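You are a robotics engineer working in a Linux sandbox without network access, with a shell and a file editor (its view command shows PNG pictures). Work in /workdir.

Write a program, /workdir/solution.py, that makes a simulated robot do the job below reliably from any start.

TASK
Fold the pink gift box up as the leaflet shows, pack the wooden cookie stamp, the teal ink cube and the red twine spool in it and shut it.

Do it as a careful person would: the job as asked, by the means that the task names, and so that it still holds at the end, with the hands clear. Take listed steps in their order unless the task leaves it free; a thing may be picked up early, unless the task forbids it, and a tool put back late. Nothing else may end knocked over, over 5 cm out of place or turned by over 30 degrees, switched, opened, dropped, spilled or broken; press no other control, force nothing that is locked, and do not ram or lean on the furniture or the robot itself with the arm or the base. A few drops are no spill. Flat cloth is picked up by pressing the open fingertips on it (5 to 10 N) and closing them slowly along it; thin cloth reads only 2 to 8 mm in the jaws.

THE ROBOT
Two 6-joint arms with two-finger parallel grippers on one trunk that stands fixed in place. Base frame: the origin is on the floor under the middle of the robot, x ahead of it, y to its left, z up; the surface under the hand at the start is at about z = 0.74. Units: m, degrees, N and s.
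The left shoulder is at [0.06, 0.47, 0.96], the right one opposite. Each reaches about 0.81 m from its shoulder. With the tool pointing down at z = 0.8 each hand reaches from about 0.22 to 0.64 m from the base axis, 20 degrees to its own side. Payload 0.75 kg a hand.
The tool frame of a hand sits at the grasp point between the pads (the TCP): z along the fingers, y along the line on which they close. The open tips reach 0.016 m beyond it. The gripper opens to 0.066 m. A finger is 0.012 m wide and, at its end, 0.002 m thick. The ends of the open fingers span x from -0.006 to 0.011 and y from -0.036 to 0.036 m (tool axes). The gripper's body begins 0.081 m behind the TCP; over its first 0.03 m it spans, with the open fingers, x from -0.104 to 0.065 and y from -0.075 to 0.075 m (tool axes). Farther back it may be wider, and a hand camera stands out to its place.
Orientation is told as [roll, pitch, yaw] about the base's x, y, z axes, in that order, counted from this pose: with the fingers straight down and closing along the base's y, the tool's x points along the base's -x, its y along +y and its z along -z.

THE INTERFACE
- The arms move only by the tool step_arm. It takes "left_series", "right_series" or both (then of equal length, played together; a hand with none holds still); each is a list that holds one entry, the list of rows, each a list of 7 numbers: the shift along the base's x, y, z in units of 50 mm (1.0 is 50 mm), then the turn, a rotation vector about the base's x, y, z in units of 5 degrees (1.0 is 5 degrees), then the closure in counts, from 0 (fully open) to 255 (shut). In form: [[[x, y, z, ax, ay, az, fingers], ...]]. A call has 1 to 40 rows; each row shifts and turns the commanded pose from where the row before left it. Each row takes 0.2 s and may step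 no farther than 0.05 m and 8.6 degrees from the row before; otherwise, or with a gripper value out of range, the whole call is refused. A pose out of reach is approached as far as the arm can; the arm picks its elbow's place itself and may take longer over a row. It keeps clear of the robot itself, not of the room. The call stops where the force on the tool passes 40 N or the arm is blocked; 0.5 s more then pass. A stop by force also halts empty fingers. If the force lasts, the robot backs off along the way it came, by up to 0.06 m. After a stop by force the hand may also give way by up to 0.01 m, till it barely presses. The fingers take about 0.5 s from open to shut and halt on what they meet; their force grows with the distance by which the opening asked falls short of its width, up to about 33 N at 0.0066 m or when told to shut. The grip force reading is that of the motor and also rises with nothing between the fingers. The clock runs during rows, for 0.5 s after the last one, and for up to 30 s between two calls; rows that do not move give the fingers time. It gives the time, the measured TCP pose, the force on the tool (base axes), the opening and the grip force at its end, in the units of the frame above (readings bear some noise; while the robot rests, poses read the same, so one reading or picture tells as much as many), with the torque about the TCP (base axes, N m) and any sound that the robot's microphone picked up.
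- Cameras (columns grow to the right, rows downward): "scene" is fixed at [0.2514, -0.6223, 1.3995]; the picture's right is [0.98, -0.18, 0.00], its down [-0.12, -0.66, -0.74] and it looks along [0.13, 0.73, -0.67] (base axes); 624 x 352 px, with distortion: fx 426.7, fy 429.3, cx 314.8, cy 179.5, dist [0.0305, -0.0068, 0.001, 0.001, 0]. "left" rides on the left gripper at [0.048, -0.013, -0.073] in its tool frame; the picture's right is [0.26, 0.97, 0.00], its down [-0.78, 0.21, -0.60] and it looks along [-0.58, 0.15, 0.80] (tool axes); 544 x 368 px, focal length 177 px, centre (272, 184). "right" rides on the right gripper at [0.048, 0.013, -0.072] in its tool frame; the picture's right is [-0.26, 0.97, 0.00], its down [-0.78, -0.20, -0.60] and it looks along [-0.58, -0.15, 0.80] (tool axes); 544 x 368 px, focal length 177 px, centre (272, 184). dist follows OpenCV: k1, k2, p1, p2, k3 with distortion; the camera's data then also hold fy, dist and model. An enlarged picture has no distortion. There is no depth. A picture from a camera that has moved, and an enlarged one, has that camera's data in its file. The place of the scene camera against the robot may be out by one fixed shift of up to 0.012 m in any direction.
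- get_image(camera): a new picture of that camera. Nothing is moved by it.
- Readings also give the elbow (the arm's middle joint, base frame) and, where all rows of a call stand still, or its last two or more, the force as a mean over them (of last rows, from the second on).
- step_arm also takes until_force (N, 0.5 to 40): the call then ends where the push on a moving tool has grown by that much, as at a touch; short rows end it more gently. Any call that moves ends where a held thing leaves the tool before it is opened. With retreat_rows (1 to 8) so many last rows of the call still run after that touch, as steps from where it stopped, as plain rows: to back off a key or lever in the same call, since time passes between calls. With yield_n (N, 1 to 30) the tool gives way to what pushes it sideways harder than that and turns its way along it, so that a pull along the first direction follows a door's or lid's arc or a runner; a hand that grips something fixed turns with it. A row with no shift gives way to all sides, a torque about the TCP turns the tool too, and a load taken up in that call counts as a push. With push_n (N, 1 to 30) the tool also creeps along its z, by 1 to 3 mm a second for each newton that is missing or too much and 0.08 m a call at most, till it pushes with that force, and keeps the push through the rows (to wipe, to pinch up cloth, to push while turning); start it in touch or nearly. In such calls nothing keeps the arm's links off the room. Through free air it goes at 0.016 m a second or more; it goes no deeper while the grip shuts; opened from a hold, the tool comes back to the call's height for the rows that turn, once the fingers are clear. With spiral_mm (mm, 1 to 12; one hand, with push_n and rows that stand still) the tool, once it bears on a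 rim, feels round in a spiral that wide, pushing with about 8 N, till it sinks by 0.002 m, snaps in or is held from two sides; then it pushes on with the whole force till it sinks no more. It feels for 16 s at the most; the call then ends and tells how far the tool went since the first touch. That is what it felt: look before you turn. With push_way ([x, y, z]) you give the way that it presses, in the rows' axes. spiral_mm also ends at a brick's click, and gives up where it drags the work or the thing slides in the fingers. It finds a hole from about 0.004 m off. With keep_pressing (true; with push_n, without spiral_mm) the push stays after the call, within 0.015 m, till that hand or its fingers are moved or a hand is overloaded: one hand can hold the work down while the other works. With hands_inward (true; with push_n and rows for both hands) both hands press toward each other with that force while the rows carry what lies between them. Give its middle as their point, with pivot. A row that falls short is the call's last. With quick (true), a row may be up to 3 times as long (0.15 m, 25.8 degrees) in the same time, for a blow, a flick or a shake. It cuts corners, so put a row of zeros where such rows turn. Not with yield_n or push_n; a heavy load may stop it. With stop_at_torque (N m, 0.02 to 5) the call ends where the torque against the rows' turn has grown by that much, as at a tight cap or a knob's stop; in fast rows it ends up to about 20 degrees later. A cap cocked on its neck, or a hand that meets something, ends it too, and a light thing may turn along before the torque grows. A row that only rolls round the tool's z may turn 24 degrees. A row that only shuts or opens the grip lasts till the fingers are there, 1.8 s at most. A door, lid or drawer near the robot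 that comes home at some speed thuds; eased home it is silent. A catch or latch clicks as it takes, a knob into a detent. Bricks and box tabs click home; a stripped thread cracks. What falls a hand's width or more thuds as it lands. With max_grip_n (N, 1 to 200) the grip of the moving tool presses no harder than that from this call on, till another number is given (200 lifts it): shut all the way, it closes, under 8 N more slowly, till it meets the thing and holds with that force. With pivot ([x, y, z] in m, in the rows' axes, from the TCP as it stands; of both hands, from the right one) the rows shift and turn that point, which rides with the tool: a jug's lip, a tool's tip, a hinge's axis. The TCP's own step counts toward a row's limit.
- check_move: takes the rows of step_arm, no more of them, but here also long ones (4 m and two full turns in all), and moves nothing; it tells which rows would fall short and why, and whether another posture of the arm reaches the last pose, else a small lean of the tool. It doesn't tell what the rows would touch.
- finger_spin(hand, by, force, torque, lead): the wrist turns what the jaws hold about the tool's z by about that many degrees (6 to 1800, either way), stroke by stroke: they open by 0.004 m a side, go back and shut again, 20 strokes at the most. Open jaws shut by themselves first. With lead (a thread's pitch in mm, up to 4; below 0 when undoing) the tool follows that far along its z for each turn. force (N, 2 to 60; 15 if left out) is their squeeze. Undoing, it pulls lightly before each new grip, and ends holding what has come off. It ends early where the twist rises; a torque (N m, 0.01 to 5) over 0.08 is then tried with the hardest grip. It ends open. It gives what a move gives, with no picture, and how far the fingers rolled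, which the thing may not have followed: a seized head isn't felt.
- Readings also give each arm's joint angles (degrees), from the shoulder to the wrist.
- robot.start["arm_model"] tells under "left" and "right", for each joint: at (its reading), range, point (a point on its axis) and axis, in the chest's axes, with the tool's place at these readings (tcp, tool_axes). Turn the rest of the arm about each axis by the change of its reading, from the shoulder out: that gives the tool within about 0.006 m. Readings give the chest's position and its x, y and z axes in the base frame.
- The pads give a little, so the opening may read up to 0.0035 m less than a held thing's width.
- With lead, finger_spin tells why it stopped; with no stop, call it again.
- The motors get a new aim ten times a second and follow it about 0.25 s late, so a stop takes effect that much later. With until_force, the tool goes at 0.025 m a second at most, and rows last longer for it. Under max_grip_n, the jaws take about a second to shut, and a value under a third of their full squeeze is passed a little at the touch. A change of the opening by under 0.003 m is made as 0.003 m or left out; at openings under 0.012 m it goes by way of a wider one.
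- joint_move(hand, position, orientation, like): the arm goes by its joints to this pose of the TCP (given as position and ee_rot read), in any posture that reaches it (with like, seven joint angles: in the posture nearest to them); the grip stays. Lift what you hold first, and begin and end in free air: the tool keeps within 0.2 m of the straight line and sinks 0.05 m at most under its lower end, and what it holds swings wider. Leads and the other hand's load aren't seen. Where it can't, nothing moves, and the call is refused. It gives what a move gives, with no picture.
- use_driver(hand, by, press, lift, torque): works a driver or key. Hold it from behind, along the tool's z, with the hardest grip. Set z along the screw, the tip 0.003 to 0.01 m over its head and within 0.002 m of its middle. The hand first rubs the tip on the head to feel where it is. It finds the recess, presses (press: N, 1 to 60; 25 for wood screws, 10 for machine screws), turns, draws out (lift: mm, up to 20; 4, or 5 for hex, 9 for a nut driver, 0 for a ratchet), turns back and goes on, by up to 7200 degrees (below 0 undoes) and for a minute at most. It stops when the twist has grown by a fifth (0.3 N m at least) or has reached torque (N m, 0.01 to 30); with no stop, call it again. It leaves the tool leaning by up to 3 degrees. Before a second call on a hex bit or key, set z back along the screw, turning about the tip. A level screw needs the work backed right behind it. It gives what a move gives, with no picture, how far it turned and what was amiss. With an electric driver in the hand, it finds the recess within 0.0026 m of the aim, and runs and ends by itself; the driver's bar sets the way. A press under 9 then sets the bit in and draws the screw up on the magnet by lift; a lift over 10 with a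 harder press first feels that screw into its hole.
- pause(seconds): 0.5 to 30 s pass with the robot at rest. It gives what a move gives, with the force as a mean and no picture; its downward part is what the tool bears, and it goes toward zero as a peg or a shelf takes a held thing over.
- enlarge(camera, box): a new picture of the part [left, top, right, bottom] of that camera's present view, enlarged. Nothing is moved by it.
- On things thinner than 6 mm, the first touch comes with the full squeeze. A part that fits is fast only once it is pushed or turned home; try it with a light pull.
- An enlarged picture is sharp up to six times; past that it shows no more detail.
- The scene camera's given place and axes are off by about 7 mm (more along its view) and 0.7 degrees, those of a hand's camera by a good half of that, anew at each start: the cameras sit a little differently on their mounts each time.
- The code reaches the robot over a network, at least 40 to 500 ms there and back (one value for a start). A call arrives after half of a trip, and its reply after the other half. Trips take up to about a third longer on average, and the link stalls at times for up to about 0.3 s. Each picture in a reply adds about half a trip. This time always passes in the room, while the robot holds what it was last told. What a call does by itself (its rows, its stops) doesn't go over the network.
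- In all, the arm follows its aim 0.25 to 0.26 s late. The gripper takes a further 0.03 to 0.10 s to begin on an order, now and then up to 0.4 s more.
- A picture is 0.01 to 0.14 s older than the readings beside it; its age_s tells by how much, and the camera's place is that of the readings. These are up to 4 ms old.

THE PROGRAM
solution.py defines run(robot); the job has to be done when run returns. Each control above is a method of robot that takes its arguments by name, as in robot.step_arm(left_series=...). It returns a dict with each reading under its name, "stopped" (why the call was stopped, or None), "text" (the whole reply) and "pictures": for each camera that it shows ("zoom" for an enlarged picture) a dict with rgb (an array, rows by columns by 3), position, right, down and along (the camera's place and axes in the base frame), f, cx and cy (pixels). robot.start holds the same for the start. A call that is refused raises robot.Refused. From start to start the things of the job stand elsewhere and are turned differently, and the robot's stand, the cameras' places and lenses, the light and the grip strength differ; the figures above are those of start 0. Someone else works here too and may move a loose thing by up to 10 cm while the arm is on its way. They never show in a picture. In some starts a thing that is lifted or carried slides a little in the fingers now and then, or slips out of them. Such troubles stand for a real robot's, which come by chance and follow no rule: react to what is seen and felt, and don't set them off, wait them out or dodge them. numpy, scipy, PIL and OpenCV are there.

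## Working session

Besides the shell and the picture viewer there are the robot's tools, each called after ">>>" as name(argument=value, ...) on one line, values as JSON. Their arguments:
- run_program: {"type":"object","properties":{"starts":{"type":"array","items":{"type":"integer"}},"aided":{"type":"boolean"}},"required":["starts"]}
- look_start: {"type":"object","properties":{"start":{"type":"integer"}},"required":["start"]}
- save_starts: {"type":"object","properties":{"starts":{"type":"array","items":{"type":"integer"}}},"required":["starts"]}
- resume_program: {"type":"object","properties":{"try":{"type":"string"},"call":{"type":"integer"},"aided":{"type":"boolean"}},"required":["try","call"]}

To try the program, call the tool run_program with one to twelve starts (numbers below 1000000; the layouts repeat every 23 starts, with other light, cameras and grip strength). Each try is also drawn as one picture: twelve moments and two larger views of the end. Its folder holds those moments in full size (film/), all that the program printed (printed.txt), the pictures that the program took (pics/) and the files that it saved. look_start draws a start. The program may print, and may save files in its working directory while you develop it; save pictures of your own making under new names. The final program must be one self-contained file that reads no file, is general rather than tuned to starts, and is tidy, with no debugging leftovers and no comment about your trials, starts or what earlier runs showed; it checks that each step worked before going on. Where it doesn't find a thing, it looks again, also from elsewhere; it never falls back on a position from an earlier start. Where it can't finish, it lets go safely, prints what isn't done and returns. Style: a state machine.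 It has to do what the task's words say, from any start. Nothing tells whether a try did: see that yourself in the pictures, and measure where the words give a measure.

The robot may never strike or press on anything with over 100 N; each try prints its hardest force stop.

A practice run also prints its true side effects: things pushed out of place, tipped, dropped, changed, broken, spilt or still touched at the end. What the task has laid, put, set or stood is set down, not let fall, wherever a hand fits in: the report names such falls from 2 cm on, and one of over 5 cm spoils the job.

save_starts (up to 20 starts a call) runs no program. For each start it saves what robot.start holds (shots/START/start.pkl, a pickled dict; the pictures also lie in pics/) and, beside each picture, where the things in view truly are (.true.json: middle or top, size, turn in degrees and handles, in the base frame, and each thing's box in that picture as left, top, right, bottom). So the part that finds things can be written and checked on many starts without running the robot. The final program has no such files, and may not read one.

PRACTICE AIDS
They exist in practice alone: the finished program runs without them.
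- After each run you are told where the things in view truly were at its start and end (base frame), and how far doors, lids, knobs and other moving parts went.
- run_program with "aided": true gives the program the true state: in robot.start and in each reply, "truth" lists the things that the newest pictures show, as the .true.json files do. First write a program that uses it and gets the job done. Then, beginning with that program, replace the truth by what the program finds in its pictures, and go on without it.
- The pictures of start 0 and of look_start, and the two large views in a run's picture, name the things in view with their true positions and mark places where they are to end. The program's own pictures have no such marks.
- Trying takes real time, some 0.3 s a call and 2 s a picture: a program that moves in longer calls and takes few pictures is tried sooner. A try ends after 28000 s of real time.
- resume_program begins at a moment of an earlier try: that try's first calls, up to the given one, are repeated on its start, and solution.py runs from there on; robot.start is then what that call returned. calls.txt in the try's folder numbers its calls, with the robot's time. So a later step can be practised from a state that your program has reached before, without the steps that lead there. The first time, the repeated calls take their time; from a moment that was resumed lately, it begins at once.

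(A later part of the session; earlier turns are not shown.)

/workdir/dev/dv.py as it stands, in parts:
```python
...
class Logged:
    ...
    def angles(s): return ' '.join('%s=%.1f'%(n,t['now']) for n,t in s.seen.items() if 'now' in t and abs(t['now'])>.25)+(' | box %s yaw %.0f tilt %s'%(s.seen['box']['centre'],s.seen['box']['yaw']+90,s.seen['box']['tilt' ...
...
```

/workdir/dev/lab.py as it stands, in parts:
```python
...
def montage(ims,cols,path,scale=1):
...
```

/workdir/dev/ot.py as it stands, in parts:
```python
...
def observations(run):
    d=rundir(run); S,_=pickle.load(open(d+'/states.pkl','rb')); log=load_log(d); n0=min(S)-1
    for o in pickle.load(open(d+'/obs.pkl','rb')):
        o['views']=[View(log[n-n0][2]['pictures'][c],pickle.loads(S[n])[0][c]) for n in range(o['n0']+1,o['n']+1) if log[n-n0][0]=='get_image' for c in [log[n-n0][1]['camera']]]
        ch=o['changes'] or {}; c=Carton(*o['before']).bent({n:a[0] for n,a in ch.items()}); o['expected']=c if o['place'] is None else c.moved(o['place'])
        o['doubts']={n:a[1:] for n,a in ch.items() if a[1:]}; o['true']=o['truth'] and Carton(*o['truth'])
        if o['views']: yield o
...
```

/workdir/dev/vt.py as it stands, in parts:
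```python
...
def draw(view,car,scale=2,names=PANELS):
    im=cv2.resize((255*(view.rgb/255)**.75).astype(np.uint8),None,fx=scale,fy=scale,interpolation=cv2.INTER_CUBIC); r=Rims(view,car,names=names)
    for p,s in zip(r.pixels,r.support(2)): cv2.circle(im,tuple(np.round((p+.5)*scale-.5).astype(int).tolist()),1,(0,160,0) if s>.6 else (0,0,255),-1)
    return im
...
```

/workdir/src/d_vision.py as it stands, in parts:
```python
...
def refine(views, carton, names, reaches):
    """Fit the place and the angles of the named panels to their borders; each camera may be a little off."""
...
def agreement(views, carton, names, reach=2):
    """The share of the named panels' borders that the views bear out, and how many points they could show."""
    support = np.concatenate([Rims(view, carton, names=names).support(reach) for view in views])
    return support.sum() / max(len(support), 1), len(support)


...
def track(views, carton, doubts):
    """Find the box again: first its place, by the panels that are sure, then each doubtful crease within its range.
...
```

>>> run_program(starts=[20,92,99,5,18,21,93,96], aided=true)

```text
start 20: the program ran to its end; ended at 881 s after 419 calls; force stops 0; side effects: none; picture: runs/096_start20/film.png
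truly, at the start (base frame, m): pink gift box middle [0.327, 0.113, 0.741], turned -77.0 degrees; wooden cookie stamp middle [0.549, -0.312, 0.753], turned 17.0 degrees; pink gift box inside top [0.331, 0.114, 0.743], turned -77.0 degrees; teal ink cube middle [0.527, -0.241, 0.753], turned 17.0 degrees; red twine spool middle [0.505, -0.169, 0.753], turned 17.0 degrees; pink gift box back wall middle [0.416, 0.134, 0.741], turned to -0.0 degrees (shut 90.0, open 0.0); pink gift box front wall middle [0.24, 0.092, 0.741], turned to 0.0 degrees (shut 90.0, open 0.0); pink gift box left outer wall middle [0.298, 0.235, 0.741], turned to -0.0 degrees (shut 90.0, open 0.0); pink gift box right outer wall middle [0.356, -0.009, 0.741], turned to -0.0 degrees (shut 90.0, open 0.0); pink gift box left back ear middle [0.387, 0.247, 0.741], turned to 0.0 degrees (shut 90.0, open 0.0); pink gift box left front ear middle [0.214, 0.205, 0.741], turned to -0.0 degrees (shut 90.0, open 0.0); pink gift box right back ear middle [0.441, 0.021, 0.741], turned to 0.0 degrees (shut 90.0, open 0.0); pink gift box left wall top middle [0.29, 0.269, 0.741], turned to 0.0 degrees (shut 90.0, open 0.0); pink gift box right front ear middle [0.268, -0.021, 0.741], turned to -0.0 degrees (shut 90.0, open 0.0); pink gift box right wall top middle [0.364, -0.043, 0.741], turned to 0.0 degrees (shut 90.0, open 0.0); pink gift box lid middle [0.502, 0.155, 0.741], turned to -0.0 degrees (shut 90.0, open 0.0)
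truly, at the end (base frame, m): pink gift box middle [0.361, 0.254, 0.741], turned -152.0 degrees; wooden cookie stamp middle [0.549, -0.312, 0.753], turned 17.0 degrees; pink gift box inside top [0.363, 0.251, 0.743], turned -152.0 degrees; teal ink cube middle [0.527, -0.241, 0.753], turned 17.0 degrees; red twine spool middle [0.505, -0.169, 0.753], turned 17.0 degrees; pink gift box tuck flap middle [0.391, 0.199, 0.947], turned to 0.7 degrees (shut 90.0, open 0.0); pink gift box left wall top middle [0.441, 0.297, 0.805], turned to 80.5 degrees (shut 90.0, open 0.0); pink gift box front wall middle [0.333, 0.308, 0.773], turned to 88.1 degrees (shut 90.0, open 0.0); pink gift box left front ear middle [0.425, 0.327, 0.773], turned to 89.5 degrees (shut 90.0, open 0.0); pink gift box left lid wing middle [0.484, 0.248, 0.863], turned to -1.8 degrees (shut 90.0, open 0.0); pink gift box lid middle [0.391, 0.199, 0.862], turned to 2.2 degrees (shut 90.0, open 0.0); pink gift box left inner wall middle [0.438, 0.295, 0.775], turned to 98.8 degrees (shut 90.0, open 0.0); pink gift box left outer wall middle [0.444, 0.298, 0.773], turned to 89.6 degrees (shut 90.0, open 0.0); pink gift box right front ear middle [0.228, 0.264, 0.771], turned to -24.8 degrees (shut 90.0, open 0.0); pink gift box right lid wing middle [0.298, 0.15, 0.863], turned to -0.6 degrees (shut 90.0, open 0.0); pink gift box back wall middle [0.39, 0.201, 0.773], turned to 87.3 degrees (shut 90.0, open 0.0)
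truly, parts that move: pink gift box back wall turns from 90 (shut) to 0 (open) degrees: -0 at the start, -0 to 90.3 on the way, 87.3 at the end; pink gift box front wall turns from 90 (shut) to 0 (open) degrees: 0 at the start, 0 to 153.8 on the way, 88.1 at the end; pink gift box left outer wall turns from 90 (shut) to 0 (open) degrees: -0 at the start, -5.1 to 90.8 on the way, 89.6 at the end; pink gift box right outer wall turns from 90 (shut) to 0 (open) degrees: -0 at the start, -0.8 to 2.5 on the way, 0.6 at the end; pink gift box left back ear turns from 90 (shut) to 0 (open) degrees: 0 at the start, -1.7 to 162.4 on the way, 89.5 at the end; pink gift box left front ear turns from 90 (shut) to 0 (open) degrees: -0 at the start, -49.3 to 137.5 on the way, 89.5 at the end; pink gift box right back ear turns from 90 (shut) to 0 (open) degrees: 0 at the start, -1.9 to 0.7 on the way, -0.8 at the end; pink gift box left wall top turns from 90 (shut) to 0 (open) degrees: 0 at the start, -1.1 to 91.7 on the way, 80.5 at the end
[419 881s] end, real 1419s

start 92: the program ran to its end; ended at 828 s after 353 calls; force stops 0; side effects: none; picture: runs/096_start92/film.png
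truly, at the start (base frame, m): pink gift box middle [0.318, 0.237, 0.741], turned -115.0 degrees; wooden cookie stamp middle [0.461, -0.267, 0.753], turned 33.0 degrees; pink gift box inside top [0.322, 0.235, 0.743], turned -115.0 degrees; teal ink cube middle [0.42, -0.205, 0.753], turned 33.0 degrees; red twine spool middle [0.378, -0.142, 0.753], turned 33.0 degrees; pink gift box back wall middle [0.4, 0.198, 0.741], turned to -0.0 degrees (shut 90.0, open 0.0); pink gift box right back ear middle [0.349, 0.093, 0.741], turned to 0.0 degrees (shut 90.0, open 0.0); pink gift box lid middle [0.481, 0.16, 0.741], turned to -0.0 degrees (shut 90.0, open 0.0); pink gift box right lid wing middle [0.436, 0.064, 0.741], turned to 0.0 degrees (shut 90.0, open 0.0); pink gift box right outer wall middle [0.265, 0.124, 0.741], turned to -0.0 degrees (shut 90.0, open 0.0); pink gift box left back ear middle [0.448, 0.304, 0.741], turned to 0.0 degrees (shut 90.0, open 0.0); pink gift box right wall top middle [0.25, 0.092, 0.741], turned to 0.0 degrees (shut 90.0, open 0.0); pink gift box left lid wing middle [0.526, 0.255, 0.741], turned to 0.0 degrees (shut 90.0, open 0.0); pink gift box front wall middle [0.237, 0.275, 0.741], turned to 0.0 degrees (shut 90.0, open 0.0); pink gift box right inner wall middle [0.235, 0.061, 0.741], turned to 0.0 degrees (shut 90.0, open 0.0); pink gift box left outer wall middle [0.372, 0.35, 0.741], turned to -0.0 degrees (shut 90.0, open 0.0)
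truly, at the end (base frame, m): pink gift box middle [0.355, 0.246, 0.741], turned -153.0 degrees; wooden cookie stamp middle [0.461, -0.267, 0.753], turned 33.0 degrees; pink gift box inside top [0.357, 0.243, 0.743], turned -153.0 degrees; teal ink cube middle [0.42, -0.205, 0.753], turned 33.0 degrees; red twine spool middle [0.378, -0.142, 0.753], turned 33.0 degrees; pink gift box tuck flap middle [0.386, 0.186, 0.947], turned to 0.5 degrees (shut 90.0, open 0.0); pink gift box lid middle [0.384, 0.189, 0.862], turned to 0.1 degrees (shut 90.0, open 0.0); pink gift box left lid wing middle [0.479, 0.235, 0.862], turned to -2.6 degrees (shut 90.0, open 0.0); pink gift box left wall top middle [0.436, 0.287, 0.805], turned to 81.1 degrees (shut 90.0, open 0.0); pink gift box right lid wing middle [0.29, 0.142, 0.863], turned to 0.4 degrees (shut 90.0, open 0.0); pink gift box front wall middle [0.329, 0.3, 0.773], turned to 87.9 degrees (shut 90.0, open 0.0); pink gift box left inner wall middle [0.433, 0.285, 0.775], turned to 98.2 degrees (shut 90.0, open 0.0); pink gift box left outer wall middle [0.439, 0.288, 0.773], turned to 89.6 degrees (shut 90.0, open 0.0); pink gift box back wall middle [0.382, 0.193, 0.773], turned to 87.6 degrees (shut 90.0, open 0.0); pink gift box right front ear middle [0.222, 0.26, 0.771], turned to -27.5 degrees (shut 90.0, open 0.0); pink gift box right back ear middle [0.279, 0.141, 0.772], turned to 0.1 degrees (shut 90.0, open 0.0)
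truly, parts that move: pink gift box back wall turns from 90 (shut) to 0 (open) degrees: -0 at the start, -0 to 87.9 on the way, 87.6 at the end; pink gift box right back ear turns from 90 (shut) to 0 (open) degrees: 0 at the start, -0.1 to 0.4 on the way, 0.1 at the end; pink gift box lid turns from 90 (shut) to 0 (open) degrees: -0 at the start, -0 to 9.5 on the way, 0.1 at the end; pink gift box right lid wing turns from 90 (shut) to 0 (open) degrees: 0 at the start, 0 to 1.7 on the way, 0.4 at the end; pink gift box right outer wall turns from 90 (shut) to 0 (open) degrees: -0 at the start, -2.4 to 2.5 on the way, 0.3 at the end; pink gift box left back ear turns from 90 (shut) to 0 (open) degrees: 0 at the start, -0.5 to 162.4 on the way, 89.5 at the end; pink gift box right wall top turns from 90 (shut) to 0 (open) degrees: 0 at the start, -0.3 to 7.5 on the way, 1.1 at the end; pink gift box left lid wing turns from 90 (shut) to 0 (open) degrees: 0 at the start, -22.2 to 43.5 on the way, -2.6 at the end
[353 827s] end, real 1234s

start 99: the program ran to its end; ended at 772 s after 373 calls; force stops 0; side effects: none; picture: runs/096_start99/film.png
truly, at the start (base frame, m): pink gift box middle [0.352, 0.222, 0.741], turned -101.0 degrees; wooden cookie stamp middle [0.494, -0.067, 0.753], turned 164.0 degrees; pink gift box inside top [0.356, 0.221, 0.743], turned -101.0 degrees; teal ink cube middle [0.473, -0.139, 0.753], turned 164.0 degrees; red twine spool middle [0.452, -0.211, 0.753], turned 164.0 degrees; pink gift box back wall middle [0.441, 0.204, 0.741], turned to -0.0 degrees (shut 90.0, open 0.0); pink gift box left back ear middle [0.463, 0.318, 0.741], turned to 0.0 degrees (shut 90.0, open 0.0); pink gift box left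 outer wall middle [0.377, 0.345, 0.741], turned to -0.0 degrees (shut 90.0, open 0.0); pink gift box left wall top middle [0.384, 0.379, 0.741], turned to 0.0 degrees (shut 90.0, open 0.0); pink gift box lid middle [0.528, 0.186, 0.741], turned to -0.0 degrees (shut 90.0, open 0.0); pink gift box left lid wing middle [0.55, 0.29, 0.741], turned to 0.0 degrees (shut 90.0, open 0.0); pink gift box front wall middle [0.264, 0.24, 0.741], turned to 0.0 degrees (shut 90.0, open 0.0); pink gift box left inner wall middle [0.391, 0.412, 0.741], turned to 0.0 degrees (shut 90.0, open 0.0); pink gift box left front ear middle [0.288, 0.354, 0.741], turned to -0.0 degrees (shut 90.0, open 0.0); pink gift box right back ear middle [0.417, 0.091, 0.741], turned to 0.0 degrees (shut 90.0, open 0.0); pink gift box right outer wall middle [0.327, 0.1, 0.741], turned to -0.0 degrees (shut 90.0, open 0.0)
truly, at the end (base frame, m): pink gift box middle [0.357, 0.239, 0.741], turned -153.0 degrees; pink gift box inside top [0.359, 0.236, 0.743], turned -153.0 degrees; teal ink cube middle [0.473, -0.139, 0.753], turned 164.0 degrees; red twine spool middle [0.452, -0.211, 0.753], turned 164.0 degrees; pink gift box tuck flap middle [0.387, 0.18, 0.947], turned to 0.2 degrees (shut 90.0, open 0.0); pink gift box lid middle [0.386, 0.182, 0.862], turned to 0.3 degrees (shut 90.0, open 0.0); pink gift box left lid wing middle [0.481, 0.229, 0.862], turned to -2.8 degrees (shut 90.0, open 0.0); pink gift box left wall top middle [0.438, 0.28, 0.805], turned to 80.5 degrees (shut 90.0, open 0.0); pink gift box right lid wing middle [0.292, 0.135, 0.863], turned to 0.3 degrees (shut 90.0, open 0.0); pink gift box front wall middle [0.33, 0.293, 0.773], turned to 87.9 degrees (shut 90.0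, open 0.0); pink gift box left inner wall middle [0.434, 0.278, 0.775], turned to 98.8 degrees (shut 90.0, open 0.0); pink gift box left outer wall middle [0.441, 0.282, 0.773], turned to 89.6 degrees (shut 90.0, open 0.0); pink gift box back wall middle [0.384, 0.186, 0.773], turned to 87.5 degrees (shut 90.0, open 0.0); pink gift box right front ear middle [0.224, 0.25, 0.771], turned to -20.7 degrees (shut 90.0, open 0.0); pink gift box right back ear middle [0.281, 0.133, 0.772], turned to 0.2 degrees (shut 90.0, open 0.0); pink gift box right outer wall middle [0.246, 0.183, 0.742], turned to 0.2 degrees (shut 90.0, open 0.0)
truly, parts that move: pink gift box back wall turns from 90 (shut) to 0 (open) degrees: -0 at the start, -0 to 87.5 on the way, 87.5 at the end; pink gift box left back ear turns from 90 (shut) to 0 (open) degrees: 0 at the start, -0.6 to 155 on the way, 89.5 at the end; pink gift box left outer wall turns from 90 (shut) to 0 (open) degrees: -0 at the start, -0 to 90.5 on the way, 89.6 at the end; pink gift box left wall top turns from 90 (shut) to 0 (open) degrees: 0 at the start, 0 to 98.6 on the way, 80.5 at the end; pink gift box lid turns from 90 (shut) to 0 (open) degrees: -0 at the start, -0 to 9.8 on the way, 0.3 at the end; pink gift box left lid wing turns from 90 (shut) to 0 (open) degrees: 0 at the start, -21.7 to 46.6 on the way, -2.8 at the end; pink gift box front wall turns from 90 (shut) to 0 (open) degrees: 0 at the start, 0 to 152 on the way, 87.9 at the end; pink gift box left inner wall turns from 90 (shut) to 0 (open) degrees: 0 at the start, 0 to 109.7 on the way, 98.8 at the end
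[373 771s] end, real 1169s

start 5: the program ran to its end; ended at 1000 s after 467 calls; force stops 0; side effects: none; picture: runs/096_start5/film.png
truly, at the start (base frame, m): pink gift box middle [0.431, 0.269, 0.741], turned -88.0 degrees; wooden cookie stamp middle [0.358, -0.082, 0.753], turned -109.0 degrees; pink gift box inside top [0.435, 0.27, 0.743], turned -88.0 degrees; teal ink cube middle [0.429, -0.106, 0.753], turned -109.0 degrees; red twine spool middle [0.5, -0.13, 0.753], turned -109.0 degrees; pink gift box front wall middle [0.341, 0.266, 0.741], turned to 0.0 degrees (shut 90.0, open 0.0); pink gift box left front ear middle [0.338, 0.382, 0.741], turned to -0.0 degrees (shut 90.0, open 0.0); pink gift box right front ear middle [0.346, 0.15, 0.741], turned to -0.0 degrees (shut 90.0, open 0.0); pink gift box left outer wall middle [0.426, 0.394, 0.741], turned to -0.0 degrees (shut 90.0, open 0.0); narrow kit tray middle [0.429, -0.106, 0.745], turned -109.0 degrees; pink gift box right outer wall middle [0.436, 0.145, 0.741], turned to -0.0 degrees (shut 90.0, open 0.0); pink gift box left wall top middle [0.425, 0.429, 0.741], turned to 0.0 degrees (shut 90.0, open 0.0); pink gift box back wall middle [0.522, 0.273, 0.741], turned to -0.0 degrees (shut 90.0, open 0.0); pink gift box right wall top middle [0.437, 0.11, 0.741], turned to 0.0 degrees (shut 90.0, open 0.0); pink gift box left back ear middle [0.516, 0.389, 0.741], turned to 0.0 degrees (shut 90.0, open 0.0); pink gift box left inner wall middle [0.424, 0.463, 0.741], turned to 0.0 degrees (shut 90.0, open 0.0)
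truly, at the end (base frame, m): pink gift box middle [0.351, 0.247, 0.741], turned -151.0 degrees; wooden cookie stamp middle [0.358, -0.082, 0.753], turned -109.0 degrees; pink gift box inside top [0.353, 0.243, 0.743], turned -151.0 degrees; teal ink cube middle [0.429, -0.106, 0.753], turned -109.0 degrees; pink gift box tuck flap middle [0.38, 0.194, 0.947], turned to 0.4 degrees (shut 90.0, open 0.0); pink gift box lid middle [0.38, 0.194, 0.862], turned to -0.3 degrees (shut 90.0, open 0.0); pink gift box right lid wing middle [0.287, 0.144, 0.863], turned to -1.4 degrees (shut 90.0, open 0.0); pink gift box left lid wing middle [0.473, 0.244, 0.863], turned to -2.6 degrees (shut 90.0, open 0.0); pink gift box front wall middle [0.323, 0.3, 0.773], turned to 88.0 degrees (shut 90.0, open 0.0); pink gift box left wall top middle [0.43, 0.29, 0.805], turned to 80.8 degrees (shut 90.0, open 0.0); pink gift box right front ear middle [0.217, 0.254, 0.771], turned to -21.6 degrees (shut 90.0, open 0.0); pink gift box back wall middle [0.379, 0.195, 0.773], turned to 89.8 degrees (shut 90.0, open 0.0); pink gift box right back ear middle [0.278, 0.139, 0.772], turned to -1.0 degrees (shut 90.0, open 0.0); pink gift box left inner wall middle [0.427, 0.288, 0.775], turned to 98.5 degrees (shut 90.0, open 0.0); pink gift box left outer wall middle [0.433, 0.292, 0.773], turned to 89.6 degrees (shut 90.0, open 0.0); pink gift box right outer wall middle [0.241, 0.187, 0.742], turned to 0.7 degrees (shut 90.0, open 0.0)
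truly, parts that move: pink gift box front wall turns from 90 (shut) to 0 (open) degrees: 0 at the start, 0 to 152.3 on the way, 88 at the end; pink gift box left front ear turns from 90 (shut) to 0 (open) degrees: -0 at the start, -43.9 to 138.9 on the way, 89.5 at the end; pink gift box right front ear turns from 90 (shut) to 0 (open) degrees: -0 at the start, -43.9 to 1.4 on the way, -21.6 at the end; pink gift box left outer wall turns from 90 (shut) to 0 (open) degrees: -0 at the start, -4.4 to 90.4 on the way, 89.6 at the end; pink gift box right outer wall turns from 90 (shut) to 0 (open) degrees: -0 at the start, -0 to 2.5 on the way, 0.7 at the end; pink gift box left wall top turns from 90 (shut) to 0 (open) degrees: 0 at the start, -0.7 to 98.9 on the way, 80.8 at the end; pink gift box back wall turns from 90 (shut) to 0 (open) degrees: -0 at the start, -0.1 to 90.7 on the way, 89.8 at the end; pink gift box right wall top turns from 90 (shut) to 0 (open) degrees: 0 at the start, -0.3 to 1.3 on the way, 1.1 at the end
[467 999s] end, real 1480s

start 18: the program ran to its end; ended at 835 s after 348 calls; force stops 0; side effects: none; picture: runs/096_start18/film.png
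truly, at the start (base frame, m): pink gift box middle [0.351, 0.095, 0.741], turned -51.0 degrees; wooden cookie stamp middle [0.299, -0.249, 0.753], turned -143.0 degrees; pink gift box inside top [0.355, 0.098, 0.743], turned -51.0 degrees; teal ink cube middle [0.343, -0.31, 0.753], turned -143.0 degrees; red twine spool middle [0.388, -0.37, 0.753], turned -143.0 degrees; narrow kit tray middle [0.343, -0.31, 0.745], turned -143.0 degrees; pink gift box front wall middle [0.281, 0.039, 0.741], turned to 0.0 degrees (shut 90.0, open 0.0); pink gift box right front ear middle [0.354, -0.051, 0.741], turned to -0.0 degrees (shut 90.0, open 0.0); pink gift box right outer wall middle [0.429, -0.002, 0.741], turned to -0.0 degrees (shut 90.0, open 0.0); pink gift box left front ear middle [0.209, 0.131, 0.741], turned to -0.0 degrees (shut 90.0, open 0.0); pink gift box right wall top middle [0.451, -0.03, 0.741], turned to 0.0 degrees (shut 90.0, open 0.0); pink gift box left outer wall middle [0.273, 0.193, 0.741], turned to -0.0 degrees (shut 90.0, open 0.0); pink gift box right inner wall middle [0.473, -0.056, 0.741], turned to 0.0 degrees (shut 90.0, open 0.0); pink gift box back wall middle [0.422, 0.152, 0.741], turned to -0.0 degrees (shut 90.0, open 0.0); pink gift box right back ear middle [0.494, 0.06, 0.741], turned to 0.0 degrees (shut 90.0, open 0.0); pink gift box left wall top middle [0.252, 0.22, 0.741], turned to 0.0 degrees (shut 90.0, open 0.0)
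truly, at the end (base frame, m): pink gift box middle [0.353, 0.243, 0.741], turned -152.0 degrees; wooden cookie stamp middle [0.299, -0.249, 0.753], turned -143.0 degrees; pink gift box inside top [0.355, 0.239, 0.743], turned -152.0 degrees; teal ink cube middle [0.343, -0.31, 0.753], turned -143.0 degrees; red twine spool middle [0.388, -0.37, 0.753], turned -143.0 degrees; pink gift box tuck flap middle [0.383, 0.185, 0.947], turned to 0.4 degrees (shut 90.0, open 0.0); pink gift box lid middle [0.382, 0.187, 0.862], turned to 0.0 degrees (shut 90.0, open 0.0); pink gift box right lid wing middle [0.289, 0.138, 0.863], turned to 0.2 degrees (shut 90.0, open 0.0); pink gift box left lid wing middle [0.476, 0.236, 0.863], turned to -2.7 degrees (shut 90.0, open 0.0); pink gift box front wall middle [0.325, 0.296, 0.773], turned to 88.0 degrees (shut 90.0, open 0.0); pink gift box right front ear middle [0.219, 0.253, 0.771], turned to -26.0 degrees (shut 90.0, open 0.0); pink gift box left wall top middle [0.433, 0.285, 0.805], turned to 80.9 degrees (shut 90.0, open 0.0); pink gift box back wall middle [0.381, 0.19, 0.773], turned to 88.2 degrees (shut 90.0, open 0.0); pink gift box right back ear middle [0.279, 0.135, 0.772], turned to -0.9 degrees (shut 90.0, open 0.0); narrow kit tray middle [0.343, -0.31, 0.745], turned -143.0 degrees; pink gift box left inner wall middle [0.429, 0.283, 0.775], turned to 98.3 degrees (shut 90.0, open 0.0)
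truly, parts that move: pink gift box front wall turns from 90 (shut) to 0 (open) degrees: 0 at the start, 0 to 154.1 on the way, 88 at the end; pink gift box right front ear turns from 90 (shut) to 0 (open) degrees: -0 at the start, -50.5 to 1.4 on the way, -26 at the end; pink gift box right outer wall turns from 90 (shut) to 0 (open) degrees: -0 at the start, -0.3 to 2.5 on the way, 0.5 at the end; pink gift box left front ear turns from 90 (shut) to 0 (open) degrees: -0 at the start, -50.5 to 137 on the way, 89.5 at the end; pink gift box right wall top turns from 90 (shut) to 0 (open) degrees: 0 at the start, -0.3 to 1.3 on the way, 1.2 at the end; pink gift box left outer wall turns from 90 (shut) to 0 (open) degrees: -0 at the start, -4.2 to 90.5 on the way, 89.6 at the end; pink gift box right inner wall turns from 90 (shut) to 0 (open) degrees: 0 at the start, 0 to 1.2 on the way, 1.2 at the end; pink gift box back wall turns from 90 (shut) to 0 (open) degrees: -0 at the start, -0.4 to 89 on the way, 88.2 at the end
[348 834s] end, real 1241s

start 21: the program ran to its end; ended at 894 s after 423 calls; force stops 0; side effects: none; picture: runs/096_start21/film.png
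truly, at the start (base frame, m): pink gift box middle [0.436, 0.227, 0.741], turned -46.0 degrees; wooden cookie stamp middle [0.292, -0.114, 0.753], turned -84.0 degrees; pink gift box inside top [0.438, 0.23, 0.743], turned -46.0 degrees; teal ink cube middle [0.367, -0.106, 0.753], turned -84.0 degrees; red twine spool middle [0.441, -0.098, 0.753], turned -84.0 degrees; narrow kit tray middle [0.367, -0.106, 0.745], turned -84.0 degrees; pink gift box front wall middle [0.371, 0.164, 0.741], turned to 0.0 degrees (shut 90.0, open 0.0); pink gift box left front ear middle [0.291, 0.248, 0.741], turned to -0.0 degrees (shut 90.0, open 0.0); pink gift box left outer wall middle [0.348, 0.316, 0.741], turned to -0.0 degrees (shut 90.0, open 0.0); pink gift box left wall top middle [0.324, 0.341, 0.741], turned to 0.0 degrees (shut 90.0, open 0.0); pink gift box right front ear middle [0.453, 0.082, 0.741], turned to -0.0 degrees (shut 90.0, open 0.0); pink gift box left inner wall middle [0.3, 0.366, 0.741], turned to 0.0 degrees (shut 90.0, open 0.0); pink gift box back wall middle [0.5, 0.29, 0.741], turned to -0.0 degrees (shut 90.0, open 0.0); pink gift box left back ear middle [0.418, 0.372, 0.741], turned to 0.0 degrees (shut 90.0, open 0.0); pink gift box right outer wall middle [0.523, 0.138, 0.741], turned to -0.0 degrees (shut 90.0, open 0.0); pink gift box right wall top middle [0.547, 0.113, 0.741], turned to 0.0 degrees (shut 90.0, open 0.0)
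truly, at the end (base frame, m): pink gift box middle [0.351, 0.253, 0.741], turned -152.0 degrees; wooden cookie stamp middle [0.292, -0.114, 0.753], turned -84.0 degrees; pink gift box inside top [0.353, 0.249, 0.743], turned -152.0 degrees; teal ink cube middle [0.367, -0.106, 0.753], turned -84.0 degrees; red twine spool middle [0.441, -0.098, 0.753], turned -84.0 degrees; pink gift box tuck flap middle [0.376, 0.205, 0.947], turned to 0.2 degrees (shut 90.0, open 0.0); pink gift box lid middle [0.378, 0.201, 0.862], turned to 5.9 degrees (shut 90.0, open 0.0); pink gift box left lid wing middle [0.472, 0.249, 0.863], turned to -3.0 degrees (shut 90.0, open 0.0); pink gift box left wall top middle [0.431, 0.295, 0.805], turned to 80.0 degrees (shut 90.0, open 0.0); pink gift box right lid wing middle [0.285, 0.152, 0.862], turned to 0.9 degrees (shut 90.0, open 0.0); pink gift box front wall middle [0.323, 0.306, 0.773], turned to 87.9 degrees (shut 90.0, open 0.0); pink gift box left inner wall middle [0.428, 0.293, 0.775], turned to 99.3 degrees (shut 90.0, open 0.0); pink gift box left outer wall middle [0.434, 0.296, 0.773], turned to 89.6 degrees (shut 90.0, open 0.0); pink gift box back wall middle [0.379, 0.199, 0.773], turned to 87.3 degrees (shut 90.0, open 0.0); pink gift box right front ear middle [0.217, 0.264, 0.771], turned to -28.0 degrees (shut 90.0, open 0.0); pink gift box right back ear middle [0.276, 0.145, 0.772], turned to 0.7 degrees (shut 90.0, open 0.0)
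truly, parts that move: pink gift box front wall turns from 90 (shut) to 0 (open) degrees: 0 at the start, 0 to 155.1 on the way, 87.9 at the end; pink gift box left front ear turns from 90 (shut) to 0 (open) degrees: -0 at the start, -53.9 to 139.1 on the way, 89.5 at the end; pink gift box left outer wall turns from 90 (shut) to 0 (open) degrees: -0 at the start, -0 to 91.3 on the way, 89.6 at the end; pink gift box left wall top turns from 90 (shut) to 0 (open) degrees: 0 at the start, 0 to 95.3 on the way, 80 at the end; pink gift box right front ear turns from 90 (shut) to 0 (open) degrees: -0 at the start, -53.9 to 1.4 on the way, -28 at the end; pink gift box left inner wall turns from 90 (shut) to 0 (open) degrees: 0 at the start, 0 to 100.6 on the way, 99.3 at the end; pink gift box back wall turns from 90 (shut) to 0 (open) degrees: -0 at the start, -0 to 88 on the way, 87.3 at the end; pink gift box left back ear turns from 90 (shut) to 0 (open) degrees: 0 at the start, -1.6 to 161.1 on the way, 89.5 at the end
[423 893s] end, real 1388s

start 93: the program ran to its end; ended at 780 s after 374 calls; force stops 0; side effects: none; picture: runs/096_start93/film.png
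truly, at the start (base frame, m): pink gift box middle [0.297, 0.128, 0.741], turned -98.0 degrees; wooden cookie stamp middle [0.381, -0.301, 0.753], turned 43.0 degrees; pink gift box inside top [0.301, 0.127, 0.743], turned -98.0 degrees; teal ink cube middle [0.329, -0.246, 0.753], turned 43.0 degrees; red twine spool middle [0.278, -0.192, 0.753], turned 43.0 degrees; pink gift box right back ear middle [0.37, 0.0, 0.741], turned to 0.0 degrees (shut 90.0, open 0.0); pink gift box back wall middle [0.387, 0.115, 0.741], turned to -0.0 degrees (shut 90.0, open 0.0); pink gift box right outer wall middle [0.28, 0.004, 0.741], turned to -0.0 degrees (shut 90.0, open 0.0); pink gift box right wall top middle [0.275, -0.031, 0.741], turned to 0.0 degrees (shut 90.0, open 0.0); pink gift box right lid wing middle [0.461, -0.002, 0.741], turned to 0.0 degrees (shut 90.0, open 0.0); pink gift box lid middle [0.475, 0.103, 0.741], turned to -0.0 degrees (shut 90.0, open 0.0); pink gift box right inner wall middle [0.27, -0.065, 0.741], turned to 0.0 degrees (shut 90.0, open 0.0); pink gift box right front ear middle [0.193, 0.025, 0.741], turned to -0.0 degrees (shut 90.0, open 0.0); pink gift box front wall middle [0.208, 0.14, 0.741], turned to 0.0 degrees (shut 90.0, open 0.0); pink gift box left back ear middle [0.402, 0.23, 0.741], turned to 0.0 degrees (shut 90.0, open 0.0); pink gift box left outer wall middle [0.315, 0.251, 0.741], turned to -0.0 degrees (shut 90.0, open 0.0)
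truly, at the end (base frame, m): pink gift box middle [0.361, 0.245, 0.741], turned -153.0 degrees; wooden cookie stamp middle [0.381, -0.301, 0.753], turned 43.0 degrees; pink gift box inside top [0.363, 0.242, 0.743], turned -153.0 degrees; teal ink cube middle [0.329, -0.246, 0.753], turned 43.0 degrees; red twine spool middle [0.278, -0.192, 0.753], turned 43.0 degrees; pink gift box tuck flap middle [0.391, 0.188, 0.947], turned to 0.4 degrees (shut 90.0, open 0.0); pink gift box lid middle [0.39, 0.19, 0.862], turned to 0.3 degrees (shut 90.0, open 0.0); pink gift box left lid wing middle [0.484, 0.237, 0.863], turned to -2.1 degrees (shut 90.0, open 0.0); pink gift box left wall top middle [0.441, 0.287, 0.805], turned to 85.9 degrees (shut 90.0, open 0.0); pink gift box right lid wing middle [0.296, 0.142, 0.863], turned to 0.4 degrees (shut 90.0, open 0.0); pink gift box front wall middle [0.334, 0.299, 0.773], turned to 87.9 degrees (shut 90.0, open 0.0); pink gift box left inner wall middle [0.438, 0.285, 0.774], turned to 93.4 degrees (shut 90.0, open 0.0); pink gift box left outer wall middle [0.444, 0.288, 0.773], turned to 89.6 degrees (shut 90.0, open 0.0); pink gift box back wall middle [0.389, 0.192, 0.773], turned to 88.2 degrees (shut 90.0, open 0.0); narrow kit tray middle [0.329, -0.246, 0.745], turned 43.0 degrees; pink gift box right front ear middle [0.228, 0.257, 0.771], turned to -24.6 degrees (shut 90.0, open 0.0)
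truly, parts that move: pink gift box right back ear turns from 90 (shut) to 0 (open) degrees: 0 at the start, -2.1 to 0.1 on the way, -1 at the end; pink gift box back wall turns from 90 (shut) to 0 (open) degrees: -0 at the start, -0 to 88.2 on the way, 88.2 at the end; pink gift box right outer wall turns from 90 (shut) to 0 (open) degrees: -0 at the start, -0.3 to 2.5 on the way, 0.4 at the end; pink gift box right wall top turns from 90 (shut) to 0 (open) degrees: 0 at the start, -0.3 to 1.3 on the way, 1.2 at the end; pink gift box right lid wing turns from 90 (shut) to 0 (open) degrees: 0 at the start, -0.8 to 1.4 on the way, 0.4 at the end; pink gift box lid turns from 90 (shut) to 0 (open) degrees: -0 at the start, -0 to 7.1 on the way, 0.3 at the end; pink gift box right inner wall turns from 90 (shut) to 0 (open) degrees: 0 at the start, 0 to 1.3 on the way, 1.2 at the end; pink gift box right front ear turns from 90 (shut) to 0 (open) degrees: -0 at the start, -48.6 to 1.4 on the way, -24.6 at the end
[374 779s] end, real 1187s

start 96: the program ran to its end; ended at 861 s after 415 calls; force stops 0; side effects: none; picture: runs/096_start96/film.png
truly, at the start (base frame, m): pink gift box middle [0.305, 0.045, 0.741], turned -90.0 degrees; wooden cookie stamp middle [0.425, -0.234, 0.753], turned 170.0 degrees; pink gift box inside top [0.309, 0.045, 0.743], turned -90.0 degrees; teal ink cube middle [0.413, -0.308, 0.753], turned 170.0 degrees; red twine spool middle [0.4, -0.382, 0.753], turned 170.0 degrees; pink gift box right outer wall middle [0.305, -0.08, 0.741], turned to -0.0 degrees (shut 90.0, open 0.0); pink gift box front wall middle [0.214, 0.045, 0.741], turned to 0.0 degrees (shut 90.0, open 0.0); pink gift box right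 front ear middle [0.215, -0.071, 0.741], turned to -0.0 degrees (shut 90.0, open 0.0); pink gift box back wall middle [0.395, 0.045, 0.741], turned to -0.0 degrees (shut 90.0, open 0.0); pink gift box right wall top middle [0.304, -0.115, 0.741], turned to 0.0 degrees (shut 90.0, open 0.0); pink gift box right back ear middle [0.394, -0.072, 0.741], turned to 0.0 degrees (shut 90.0, open 0.0); pink gift box right inner wall middle [0.304, -0.149, 0.741], turned to 0.0 degrees (shut 90.0, open 0.0); narrow kit tray middle [0.413, -0.308, 0.745], turned 170.0 degrees; pink gift box left outer wall middle [0.305, 0.17, 0.741], turned to -0.0 degrees (shut 90.0, open 0.0); pink gift box left front ear middle [0.216, 0.161, 0.741], turned to -0.0 degrees (shut 90.0, open 0.0); pink gift box left back ear middle [0.394, 0.161, 0.741], turned to 0.0 degrees (shut 90.0, open 0.0)
truly, at the end (base frame, m): pink gift box middle [0.355, 0.239, 0.741], turned -153.0 degrees; wooden cookie stamp middle [0.425, -0.234, 0.753], turned 170.0 degrees; pink gift box inside top [0.356, 0.235, 0.743], turned -153.0 degrees; teal ink cube middle [0.413, -0.308, 0.753], turned 170.0 degrees; red twine spool middle [0.4, -0.382, 0.753], turned 170.0 degrees; pink gift box left wall top middle [0.435, 0.279, 0.805], turned to 80.7 degrees (shut 90.0, open 0.0); pink gift box tuck flap middle [0.384, 0.181, 0.947], turned to 0.7 degrees (shut 90.0, open 0.0); pink gift box front wall middle [0.328, 0.293, 0.773], turned to 88.0 degrees (shut 90.0, open 0.0); pink gift box left front ear middle [0.42, 0.309, 0.773], turned to 89.5 degrees (shut 90.0, open 0.0); pink gift box left lid wing middle [0.478, 0.228, 0.863], turned to -3.3 degrees (shut 90.0, open 0.0); pink gift box lid middle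 [0.383, 0.182, 0.862], turned to 0.7 degrees (shut 90.0, open 0.0); pink gift box left inner wall middle [0.432, 0.278, 0.775], turned to 98.6 degrees (shut 90.0, open 0.0); pink gift box left outer wall middle [0.438, 0.281, 0.773], turned to 89.6 degrees (shut 90.0, open 0.0); pink gift box right front ear middle [0.221, 0.251, 0.771], turned to -23.1 degrees (shut 90.0, open 0.0); pink gift box right lid wing middle [0.289, 0.135, 0.863], turned to 0.1 degrees (shut 90.0, open 0.0); pink gift box back wall middle [0.382, 0.185, 0.773], turned to 87.7 degrees (shut 90.0, open 0.0)
truly, parts that move: pink gift box right outer wall turns from 90 (shut) to 0 (open) degrees: -0 at the start, -0.3 to 2.5 on the way, 0.3 at the end; pink gift box front wall turns from 90 (shut) to 0 (open) degrees: 0 at the start, 0 to 153.1 on the way, 88 at the end; pink gift box right front ear turns from 90 (shut) to 0 (open) degrees: -0 at the start, -46.9 to 1.1 on the way, -23.1 at the end; pink gift box back wall turns from 90 (shut) to 0 (open) degrees: -0 at the start, -0 to 88.1 on the way, 87.7 at the end; pink gift box right wall top turns from 90 (shut) to 0 (open) degrees: 0 at the start, -0.3 to 1.3 on the way, 1.1 at the end; pink gift box right back ear turns from 90 (shut) to 0 (open) degrees: 0 at the start, -0.8 to 0.9 on the way, -0.5 at the end; pink gift box right inner wall turns from 90 (shut) to 0 (open) degrees: 0 at the start, 0 to 1.2 on the way, 1.2 at the end; pink gift box left outer wall turns from 90 (shut) to 0 (open) degrees: -0 at the start, -0 to 90.4 on the way, 89.6 at the end
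[415 861s] end, real 1323s
```

```bash
cd /workdir; python3 dev/prefold.py 96; for d in runs/096_*; do echo $d; awk '/square_walls/{p=1} p' $d/trace.txt | cut -c1-150; done
```

```text
096.18 l  F86.4>86.0 B88.9>88.4 t99 i49
096.20 l  F86.2>85.0 B84.6>84.8 t92 i58
096.21 l  F88.6>88.0 B85.1>85.1 t95 i50
096.5  l  F86.6>86.1 B90.7>90.7 t99 i51
096.92 l  F86.3>85.9 B87.3>87.0 t98 i48
096.93 l  F85.6>85.9 B87.0>86.9 t98 i47
096.96 l  F86.1>85.9 B87.1>87.1 t98 i46
096.99 l  F87.5>86.6 B85.8>85.8 t98 i47
runs/096_start18
[297 715s] square_walls
     B=89 |356 241 -62 tilt1 ~ 0.94 err -2.0 0.9 0.5 B89:-3 lid1:+4
     F=86 |356 241 -63 tilt1 ~ 0.95 err -1.9 -0.1 0.3 
[314 757s] roll_side
  [332] SOUND heard click, click
     Lfe=90 Lbe=90 Lo=88 Lt=81 Li=95 |356 242 -63 tilt1 ~ 0.77 err -1.1 1.9 0.3 lid1:+4 Lt81:+4
     lid=0 Li=98 |357 243 -62  ~ 0.79 err -2.1 0.2 0.1 lid0:+4 Lt81:+4 Li98:-3
[348] STOP right
[348 834s] end, real 1241s
runs/096_start20
[371 769s] square_walls
     B=85 |357 252 -62 tilt1 ~ 0.98 err -2.1 -1.5 0.3 
     F=86 |356 253 -62 tilt1 ~ 0.99 err -2.1 -1.6 -0.2 
[387 806s] roll_side
  [397] SOUND heard click, click
     Lfe=90 Lbe=90 Lo=89 Lt=85 Li=95 |355 251 -62 tilt2 ~ 0.37 0.40 0.66 err -1.6 1.4 0.7 lid4:+3
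     Lt=80 Li=99 |360 256 -62  ~ 0.97 err -0.9 -3.4 -0.2 lid2:+4 Lt80:+4 Li99:-4
[419] STOP right
[419 881s] end, real 1419s
runs/096_start21
[343 730s] square_walls
     B=81 lid=9 |349 250 -62  ~ 0.93 err -0.8 -0.9 0.1 lid9:-3
     B=84 |349 250 -62  ~ 0.95 0.95 0.96 err -0.3 -0.8 0.0 
     B=86 lid=6 |349 251 -62  ~ 0.83 err -1.4 0.0 -0.4 B86:+11
     B=77 lid=12 |351 250 -63  ~ 0.94 0.94 0.95 err -0.6 -0.6 0.1 
     B=85 lid=6 |351 250 -63  ~ 0.80 0.95 0.96 err -0.5 -1.2 -0.1 
     F=89 |351 250 -63  ~ 0.97 err -0.0 -0.3 0.4 
[395 829s] roll_side
  [407] SOUND heard click, click
     Lfe=90 Lbe=90 Lo=90 Lt=80 Li=95 |354 248 -65 tilt2 ~ 0.80 err -0.5 2.2 0.4 Lt80:+5
     Li=99 |352 251 -63  ~ 0.96 err -0.9 -0.9 -0.1 Lt80:+5 Li99:-4
[423] STOP right
[423 893s] end, real 1388s
runs/096_start5
[411 880s] square_walls
     B=91 lid=-0 |358 244 -62 tilt1 ~ 0.81 err -1.3 0.5 0.4 B91:-3 Rfe-22:+6
     F=84 |357 244 -62 tilt1 ~ 0.97 err -4.0 -0.4 -0.2 Rfe-22:+6
     F=87 |356 244 -62 tilt1 ~ 0.97 err 2.9 1.1 -0.3 Rfe-22:+6
[440 945s] roll_side
  [451] SOUND heard click, click
     Lfe=90 Lo=89 Lt=81 Li=95 |357 245 -62 tilt1 ~ 0.96 err -0.7 1.9 0.1 Lt81:+4 Rfe-22:+6
     Li=98 |358 247 -61  ~ 0.95 err -1.7 0.6 -0.3 Lt81:+4 Li98:-4 Rfe-22:+6
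[467] STOP right
[467 999s] end, real 1480s
runs/096_start92
[310 720s] square_walls
     B=88 |356 246 -63 tilt1 ~ 0.95 err -2.5 -0.3 -0.0 
     F=86 |356 246 -63 tilt1 ~ 0.85 err -3.2 -1.0 0.0 
[327 763s] roll_side
  [337] SOUND heard click, click
     Lfe=90 Lbe=90 Lo=89 Lt=85 Li=95 |354 246 -63  ~ 0.98 err -1.9 -1.0 -0.2 
     lid=0 Lt=81 Li=98 |358 246 -63  ~ 0.97 err -1.5 -0.9 -0.3 Lt81:+4 Li98:-3
[353] STOP right
[353 827s] end, real 1234s
runs/096_start93
[324 670s] square_walls
     B=87 |356 245 -63  ~ 0.94 err -1.1 0.3 0.1 
     F=86 |355 245 -63  ~ 0.85 err -0.5 -0.4 -0.0 
[339 706s] roll_side
  [358] SOUND heard click, click
     Lfe=90 Lo=89 Lt=85 Li=95 |354 245 -63  ~ 0.97 err -1.0 -0.3 -0.0 
     B=88 |356 246 -63  ~ 0.96 err -0.8 -0.7 -0.3 
[374] STOP right
[374 779s] end, real 1187s
runs/096_start96
[357 737s] square_walls
     B=87 |350 244 -62  ~ 0.95 err -1.1 1.1 -0.1 
     F=86 |350 244 -62  ~ 0.84 err -1.3 0.3 0.1 
[374 776s] roll_side
  [393] SOUND heard click, click
     Lfe=90 Lo=90 Lt=81 Li=95 |348 244 -62  ~ 0.66 0.67 0.80 err -0.1 2.0 -0.1 lid2:+3 Lt81:+4
     Li=99 |350 244 -62  ~ 0.98 err 0.1 2.0 -0.2 lid1:+4 Lt81:+4 Li99:-4
[415] STOP right
[415 861s] end, real 1323s
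runs/096_start99
[316 652s] square_walls
     B=87 |355 242 -62  ~ 0.95 err -1.6 0.3 0.1 
     F=84 |355 242 -62  ~ 0.87 err -1.9 -0.7 0.2 
     F=88 |355 242 -62  ~ 0.99 err -1.1 2.3 0.1 
[340 709s] roll_side
  [357] SOUND heard click, click
     Lfe=90 Lo=89 Lt=80 Li=95 |356 240 -64 tilt1 ~ 0.95 err -2.0 1.6 0.2 Lt80:+5
     lid=0 Li=99 |358 241 -63  ~ 0.97 err -0.8 0.0 -0.1 Lt80:+4 Li99:-4
[373] STOP right
[373 771s] end, real 1169s
```

```bash
cd /workdir
grep -n "^def \|^class " src/d_vision.py; sed -n '/^def track/,/^def unexplained/p' src/d_vision.py; sed -n '/^def refine/,/^def track/p' src/d_vision.py | head -120; cat dev/ot.py dev/oteval.py
```

```text
3:class View:
62:def units(vectors):
66:def dots(a, b):
70:def first_hits(carton, eye, points):
82:class Rims:
147:def robust_fit(residuals, start, spread, scale, rounds=6, prior=None):
160:def drifted(pose, drift):
164:def lock_on(view, carton):
177:def calibrate(arms, found, place):
198:def sweep(views, carton, names, span, spin, step):
215:def silhouette(view, carton):
224:def scan(views, carton, name, angles):
235:def refine(views, carton, names, reaches):
260:def agreement(views, carton, names, reach=2):
266:def unexplained(views, carton):
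277:def track(views, carton, doubts):
295:def vagueness(lens, pose, carton, names):
def track(views, carton, doubts):
    """Find the box again: first its place, by the panels that are sure, then each doubtful crease within its range.
    Gives how well the views bear it out, and the box."""
    unsure = [kin for name in doubts for kin in family(name)]
    sure, found = [name for name in carton.shown if name not in unsure], []
    for search, enough in ((None, 0.7), ((0.13, 45, 0.013), 0.3), ((0.21, 180, 0.015), 0)):
        box = sweep(views, carton, sure, *search) if search else carton
        fits = [refine(views, sweep(views, box, sure, 0.016, 6, 0.004), sure, (8, 5, 3)), refine(views, box, sure, (4, 3))]
        box = max(fits, key=lambda fit: agreement(views, fit, sure, 1)[0] - unexplained(views, fit))
        for name in list(doubts) * min(len(doubts), 2):
            box = scan(views, box, name, np.arange(doubts[name][0], doubts[name][1] + 1, 5))
        box = refine(views, box, box.shown, (5, 3, 2))
        found.append((agreement(views, box, box.shown)[0] - 2 * unexplained(views, box), box))
        if max(share for share, _ in found) > enough:
            break
    return max(found, key=lambda pair: pair[0])


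def vagueness(lens, pose, carton, names):
    """How poorly a camera at this pose would tell the box's place and the angles of the named creases."""
    rims = Rims(lens, carton, pose, carton.shown)
    changes = [carton.moved(carton.place + step) for step in np.diag([MM, MM, 0.008])]
    changes += [carton.bent({name: carton.angles[name] + 2}) for name in names]
    jac = np.column_stack([rims.misses(change, pose) for change in changes])
    return np.trace(np.linalg.inv(jac.T @ jac + 0.1 * np.eye(len(changes))))
def refine(views, carton, names, reaches):
    """Fit the place and the angles of the named panels to their borders; each camera may be a little off."""
    free = [name for name in names if name != "base"]
    prior = np.r_[carton.place, [carton.angles[name] for name in free], np.zeros(3 * len(views))]
    spread = np.r_[0.004, 0.004, 0.03, [PLAY.get(name.split()[-1], 1.5) for name in free], [0.0002] * 3 * len(views)]

    def state(x):
        poses = [frame(drift) @ view.pose for view, drift in zip(views, x[3 + len(free):].reshape(-1, 3))]
        return Carton(x[:3], carton.angles | dict(zip(free, x[3:]))), poses

    def misses(x):
        box, poses = state(x)
        return np.concatenate([rims.misses(box, pose) for rims, pose in zip(found, poses)])

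    x = prior
    for reach in reaches:
        box, poses = state(x)
        found = [Rims(view, box, pose, names).snap(reach) for view, pose in zip(views, poses)]
        x = robust_fit(misses, x, spread, max(0.7, reach / 3), 3, prior)
    return state(x)[0]


PLAY = {"outer": 1.0, "top": 0.3, "inner": 0.3, "lid": 1.5, "back": 3, "front": 2.5, "wing": 4, "tuck": 1.0}


def agreement(views, carton, names, reach=2):
    """The share of the named panels' borders that the views bear out, and how many points they could show."""
    support = np.concatenate([Rims(view, carton, names=names).support(reach) for view in views])
    return support.sum() / max(len(support), 1), len(support)


def unexplained(views, carton):
    """The share of the pink around the box that its silhouette does not cover."""
    inside = outside = 1
    for view in views:
        pink, mask = (view.evidence > 0.15).astype(np.uint8), silhouette(view, carton)
        patches = cv2.connectedComponents(cv2.erode(pink, np.ones((3, 3))))[1]
        joined = np.isin(patches, patches[mask > 0]) & (patches > 0)
        inside, outside = inside + joined.sum(), outside + (joined > cv2.dilate(mask, np.ones((7, 7)))).sum()
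    return outside / inside


def track(views, carton, doubts):
"""Offline replays of the observations of runs."""
import sys; sys.path.insert(0,'/workdir/dev')
from dj import *
from vt import draw
def observations(run):
    d=rundir(run); S,_=pickle.load(open(d+'/states.pkl','rb')); log=load_log(d); n0=min(S)-1
    for o in pickle.load(open(d+'/obs.pkl','rb')):
        o['views']=[View(log[n-n0][2]['pictures'][c],pickle.loads(S[n])[0][c]) for n in range(o['n0']+1,o['n']+1) if log[n-n0][0]=='get_image' for c in [log[n-n0][1]['camera']]]
        ch=o['changes'] or {}; c=Carton(*o['before']).bent({n:a[0] for n,a in ch.items()}); o['expected']=c if o['place'] is None else c.moved(o['place'])
        o['doubts']={n:a[1:] for n,a in ch.items() if a[1:]}; o['true']=o['truth'] and Carton(*o['truth'])
        if o['views']: yield o
if __name__=='__main__':
    ims=[]; want=[int(x) for x in sys.argv[2:]]
    for k,o in enumerate(observations(sys.argv[1])):
        if want and k not in want: continue
        sh,c=dv.track(o['views'],o['expected'],o['doubts'])
        print(k,o['n'],len(o['views']),'%.2f'%sh,short(c,list(o['doubts']) or ['back']),'err',o['true'] and diff(c,o['true'],o['seen'],3))
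        if want: ims+=[draw(v,c,2,c.shown) for v in o['views'][:1]]
    if want: montage(ims,2,'/workdir/tmp/a.png',.72)
"""oteval.py runs...: error statistics of the tracker on logged observations"""
import sys; sys.path.insert(0,'/workdir/dev')
from ot import *
for run in sys.argv[1:]:
    P=[];A=[];bad=[];S=[]
    for k,o in enumerate(observations(run)):
        if not o['true']: continue
        sh,c=dv.track(o['views'],o['expected'],o['doubts']); t=o['true']; S.append(sh)
        P.append(np.linalg.norm((c.place-t.place)[:2])*1e3)
        for n in {*o['doubts'],'front','back','lid'}:
            if tname(n) in o['seen']:
                e=c.angles[n]-t.angles[n]; A.append(abs(e))
                if abs(e)>4.5: bad.append('%d:%s%.0f%+.0f'%(k,ABBR[n],t.angles[n],e))
    print(run,'n',len(P),'share %.2f/%.2f place %.1f/%.1f angle %.2f'%(np.mean(S),np.min(S),np.mean(P),np.max(P),np.mean(A)),*bad,flush=True)
```

```bash
cd /workdir && cat > tmp/sqb.py <<'E'
import sys; sys.path.insert(0,'/workdir/dev')
from ot import *
ims=[]
for run in sys.argv[1:]:
    for k,o in enumerate(observations(run)):
        if o['changes'] and 'back' in o['changes'] and 'lid' in o['changes'] and o['true']:
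            v=o['views']; t=o['true']
            sh,c=dv.track(v[:1],o['expected'],o['doubts'])
            c2=dv.refine(v[:1],c,c.shown,(3,2,2))
            ct=dv.refine(v[:1],t,t.shown,(3,2))
            ag=lambda b:dv.agreement(v[:1],b,b.shown,1)[0]
            print(run,k,o['n'],len(v),'%.2f'%sh,'true B%.1f l%.1f'%(t.angles['back'],t.angles['lid']),'| got B%.1f l%.1f %.2f'%(c.angles['back'],c.angles['lid'],ag(c)),'| again B%.1f l%.1f %.2f'%(c2.angles['back'],c2.angles['lid'],ag(c2)),'| fromtrue B%.1f l%.1f %.2f'%(ct.angles['back'],ct.angles['lid'],ag(ct)))
            if abs(c.angles['back']-t.angles['back'])>2: ims.append(draw(v[0],c,2,c.shown))
if ims: montage(ims[:4],2,'/workdir/tmp/a.png',.72)
E
python3 tmp/sqb.py 096_start5 096_start18 096_start21 096_start20 096_start92 096_start93 096_start96 096_start99
```

```text
Traceback (most recent call last):
  File "/workdir/tmp/sqb.py", line 5, in <module>
    for k,o in enumerate(observations(run)):
               ~~~~~~~~~^^^^^^^^^^^^^^^^^^^
  File "/workdir/dev/ot.py", line 6, in observations
    d=rundir(run); S,_=pickle.load(open(d+'/states.pkl','rb')); log=load_log(d); n0=min(S)-1
  File "/workdir/dev/dv.py", line 161, in rundir
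    a,*b=str(r).split('.'); return glob.glob('/workdir/runs/%03d_start%s'%(int(a),b[0] if b else '*'))[0]
                                                                           ~~~^^^
ValueError: invalid literal for int() with base 10: '096_start5'
```

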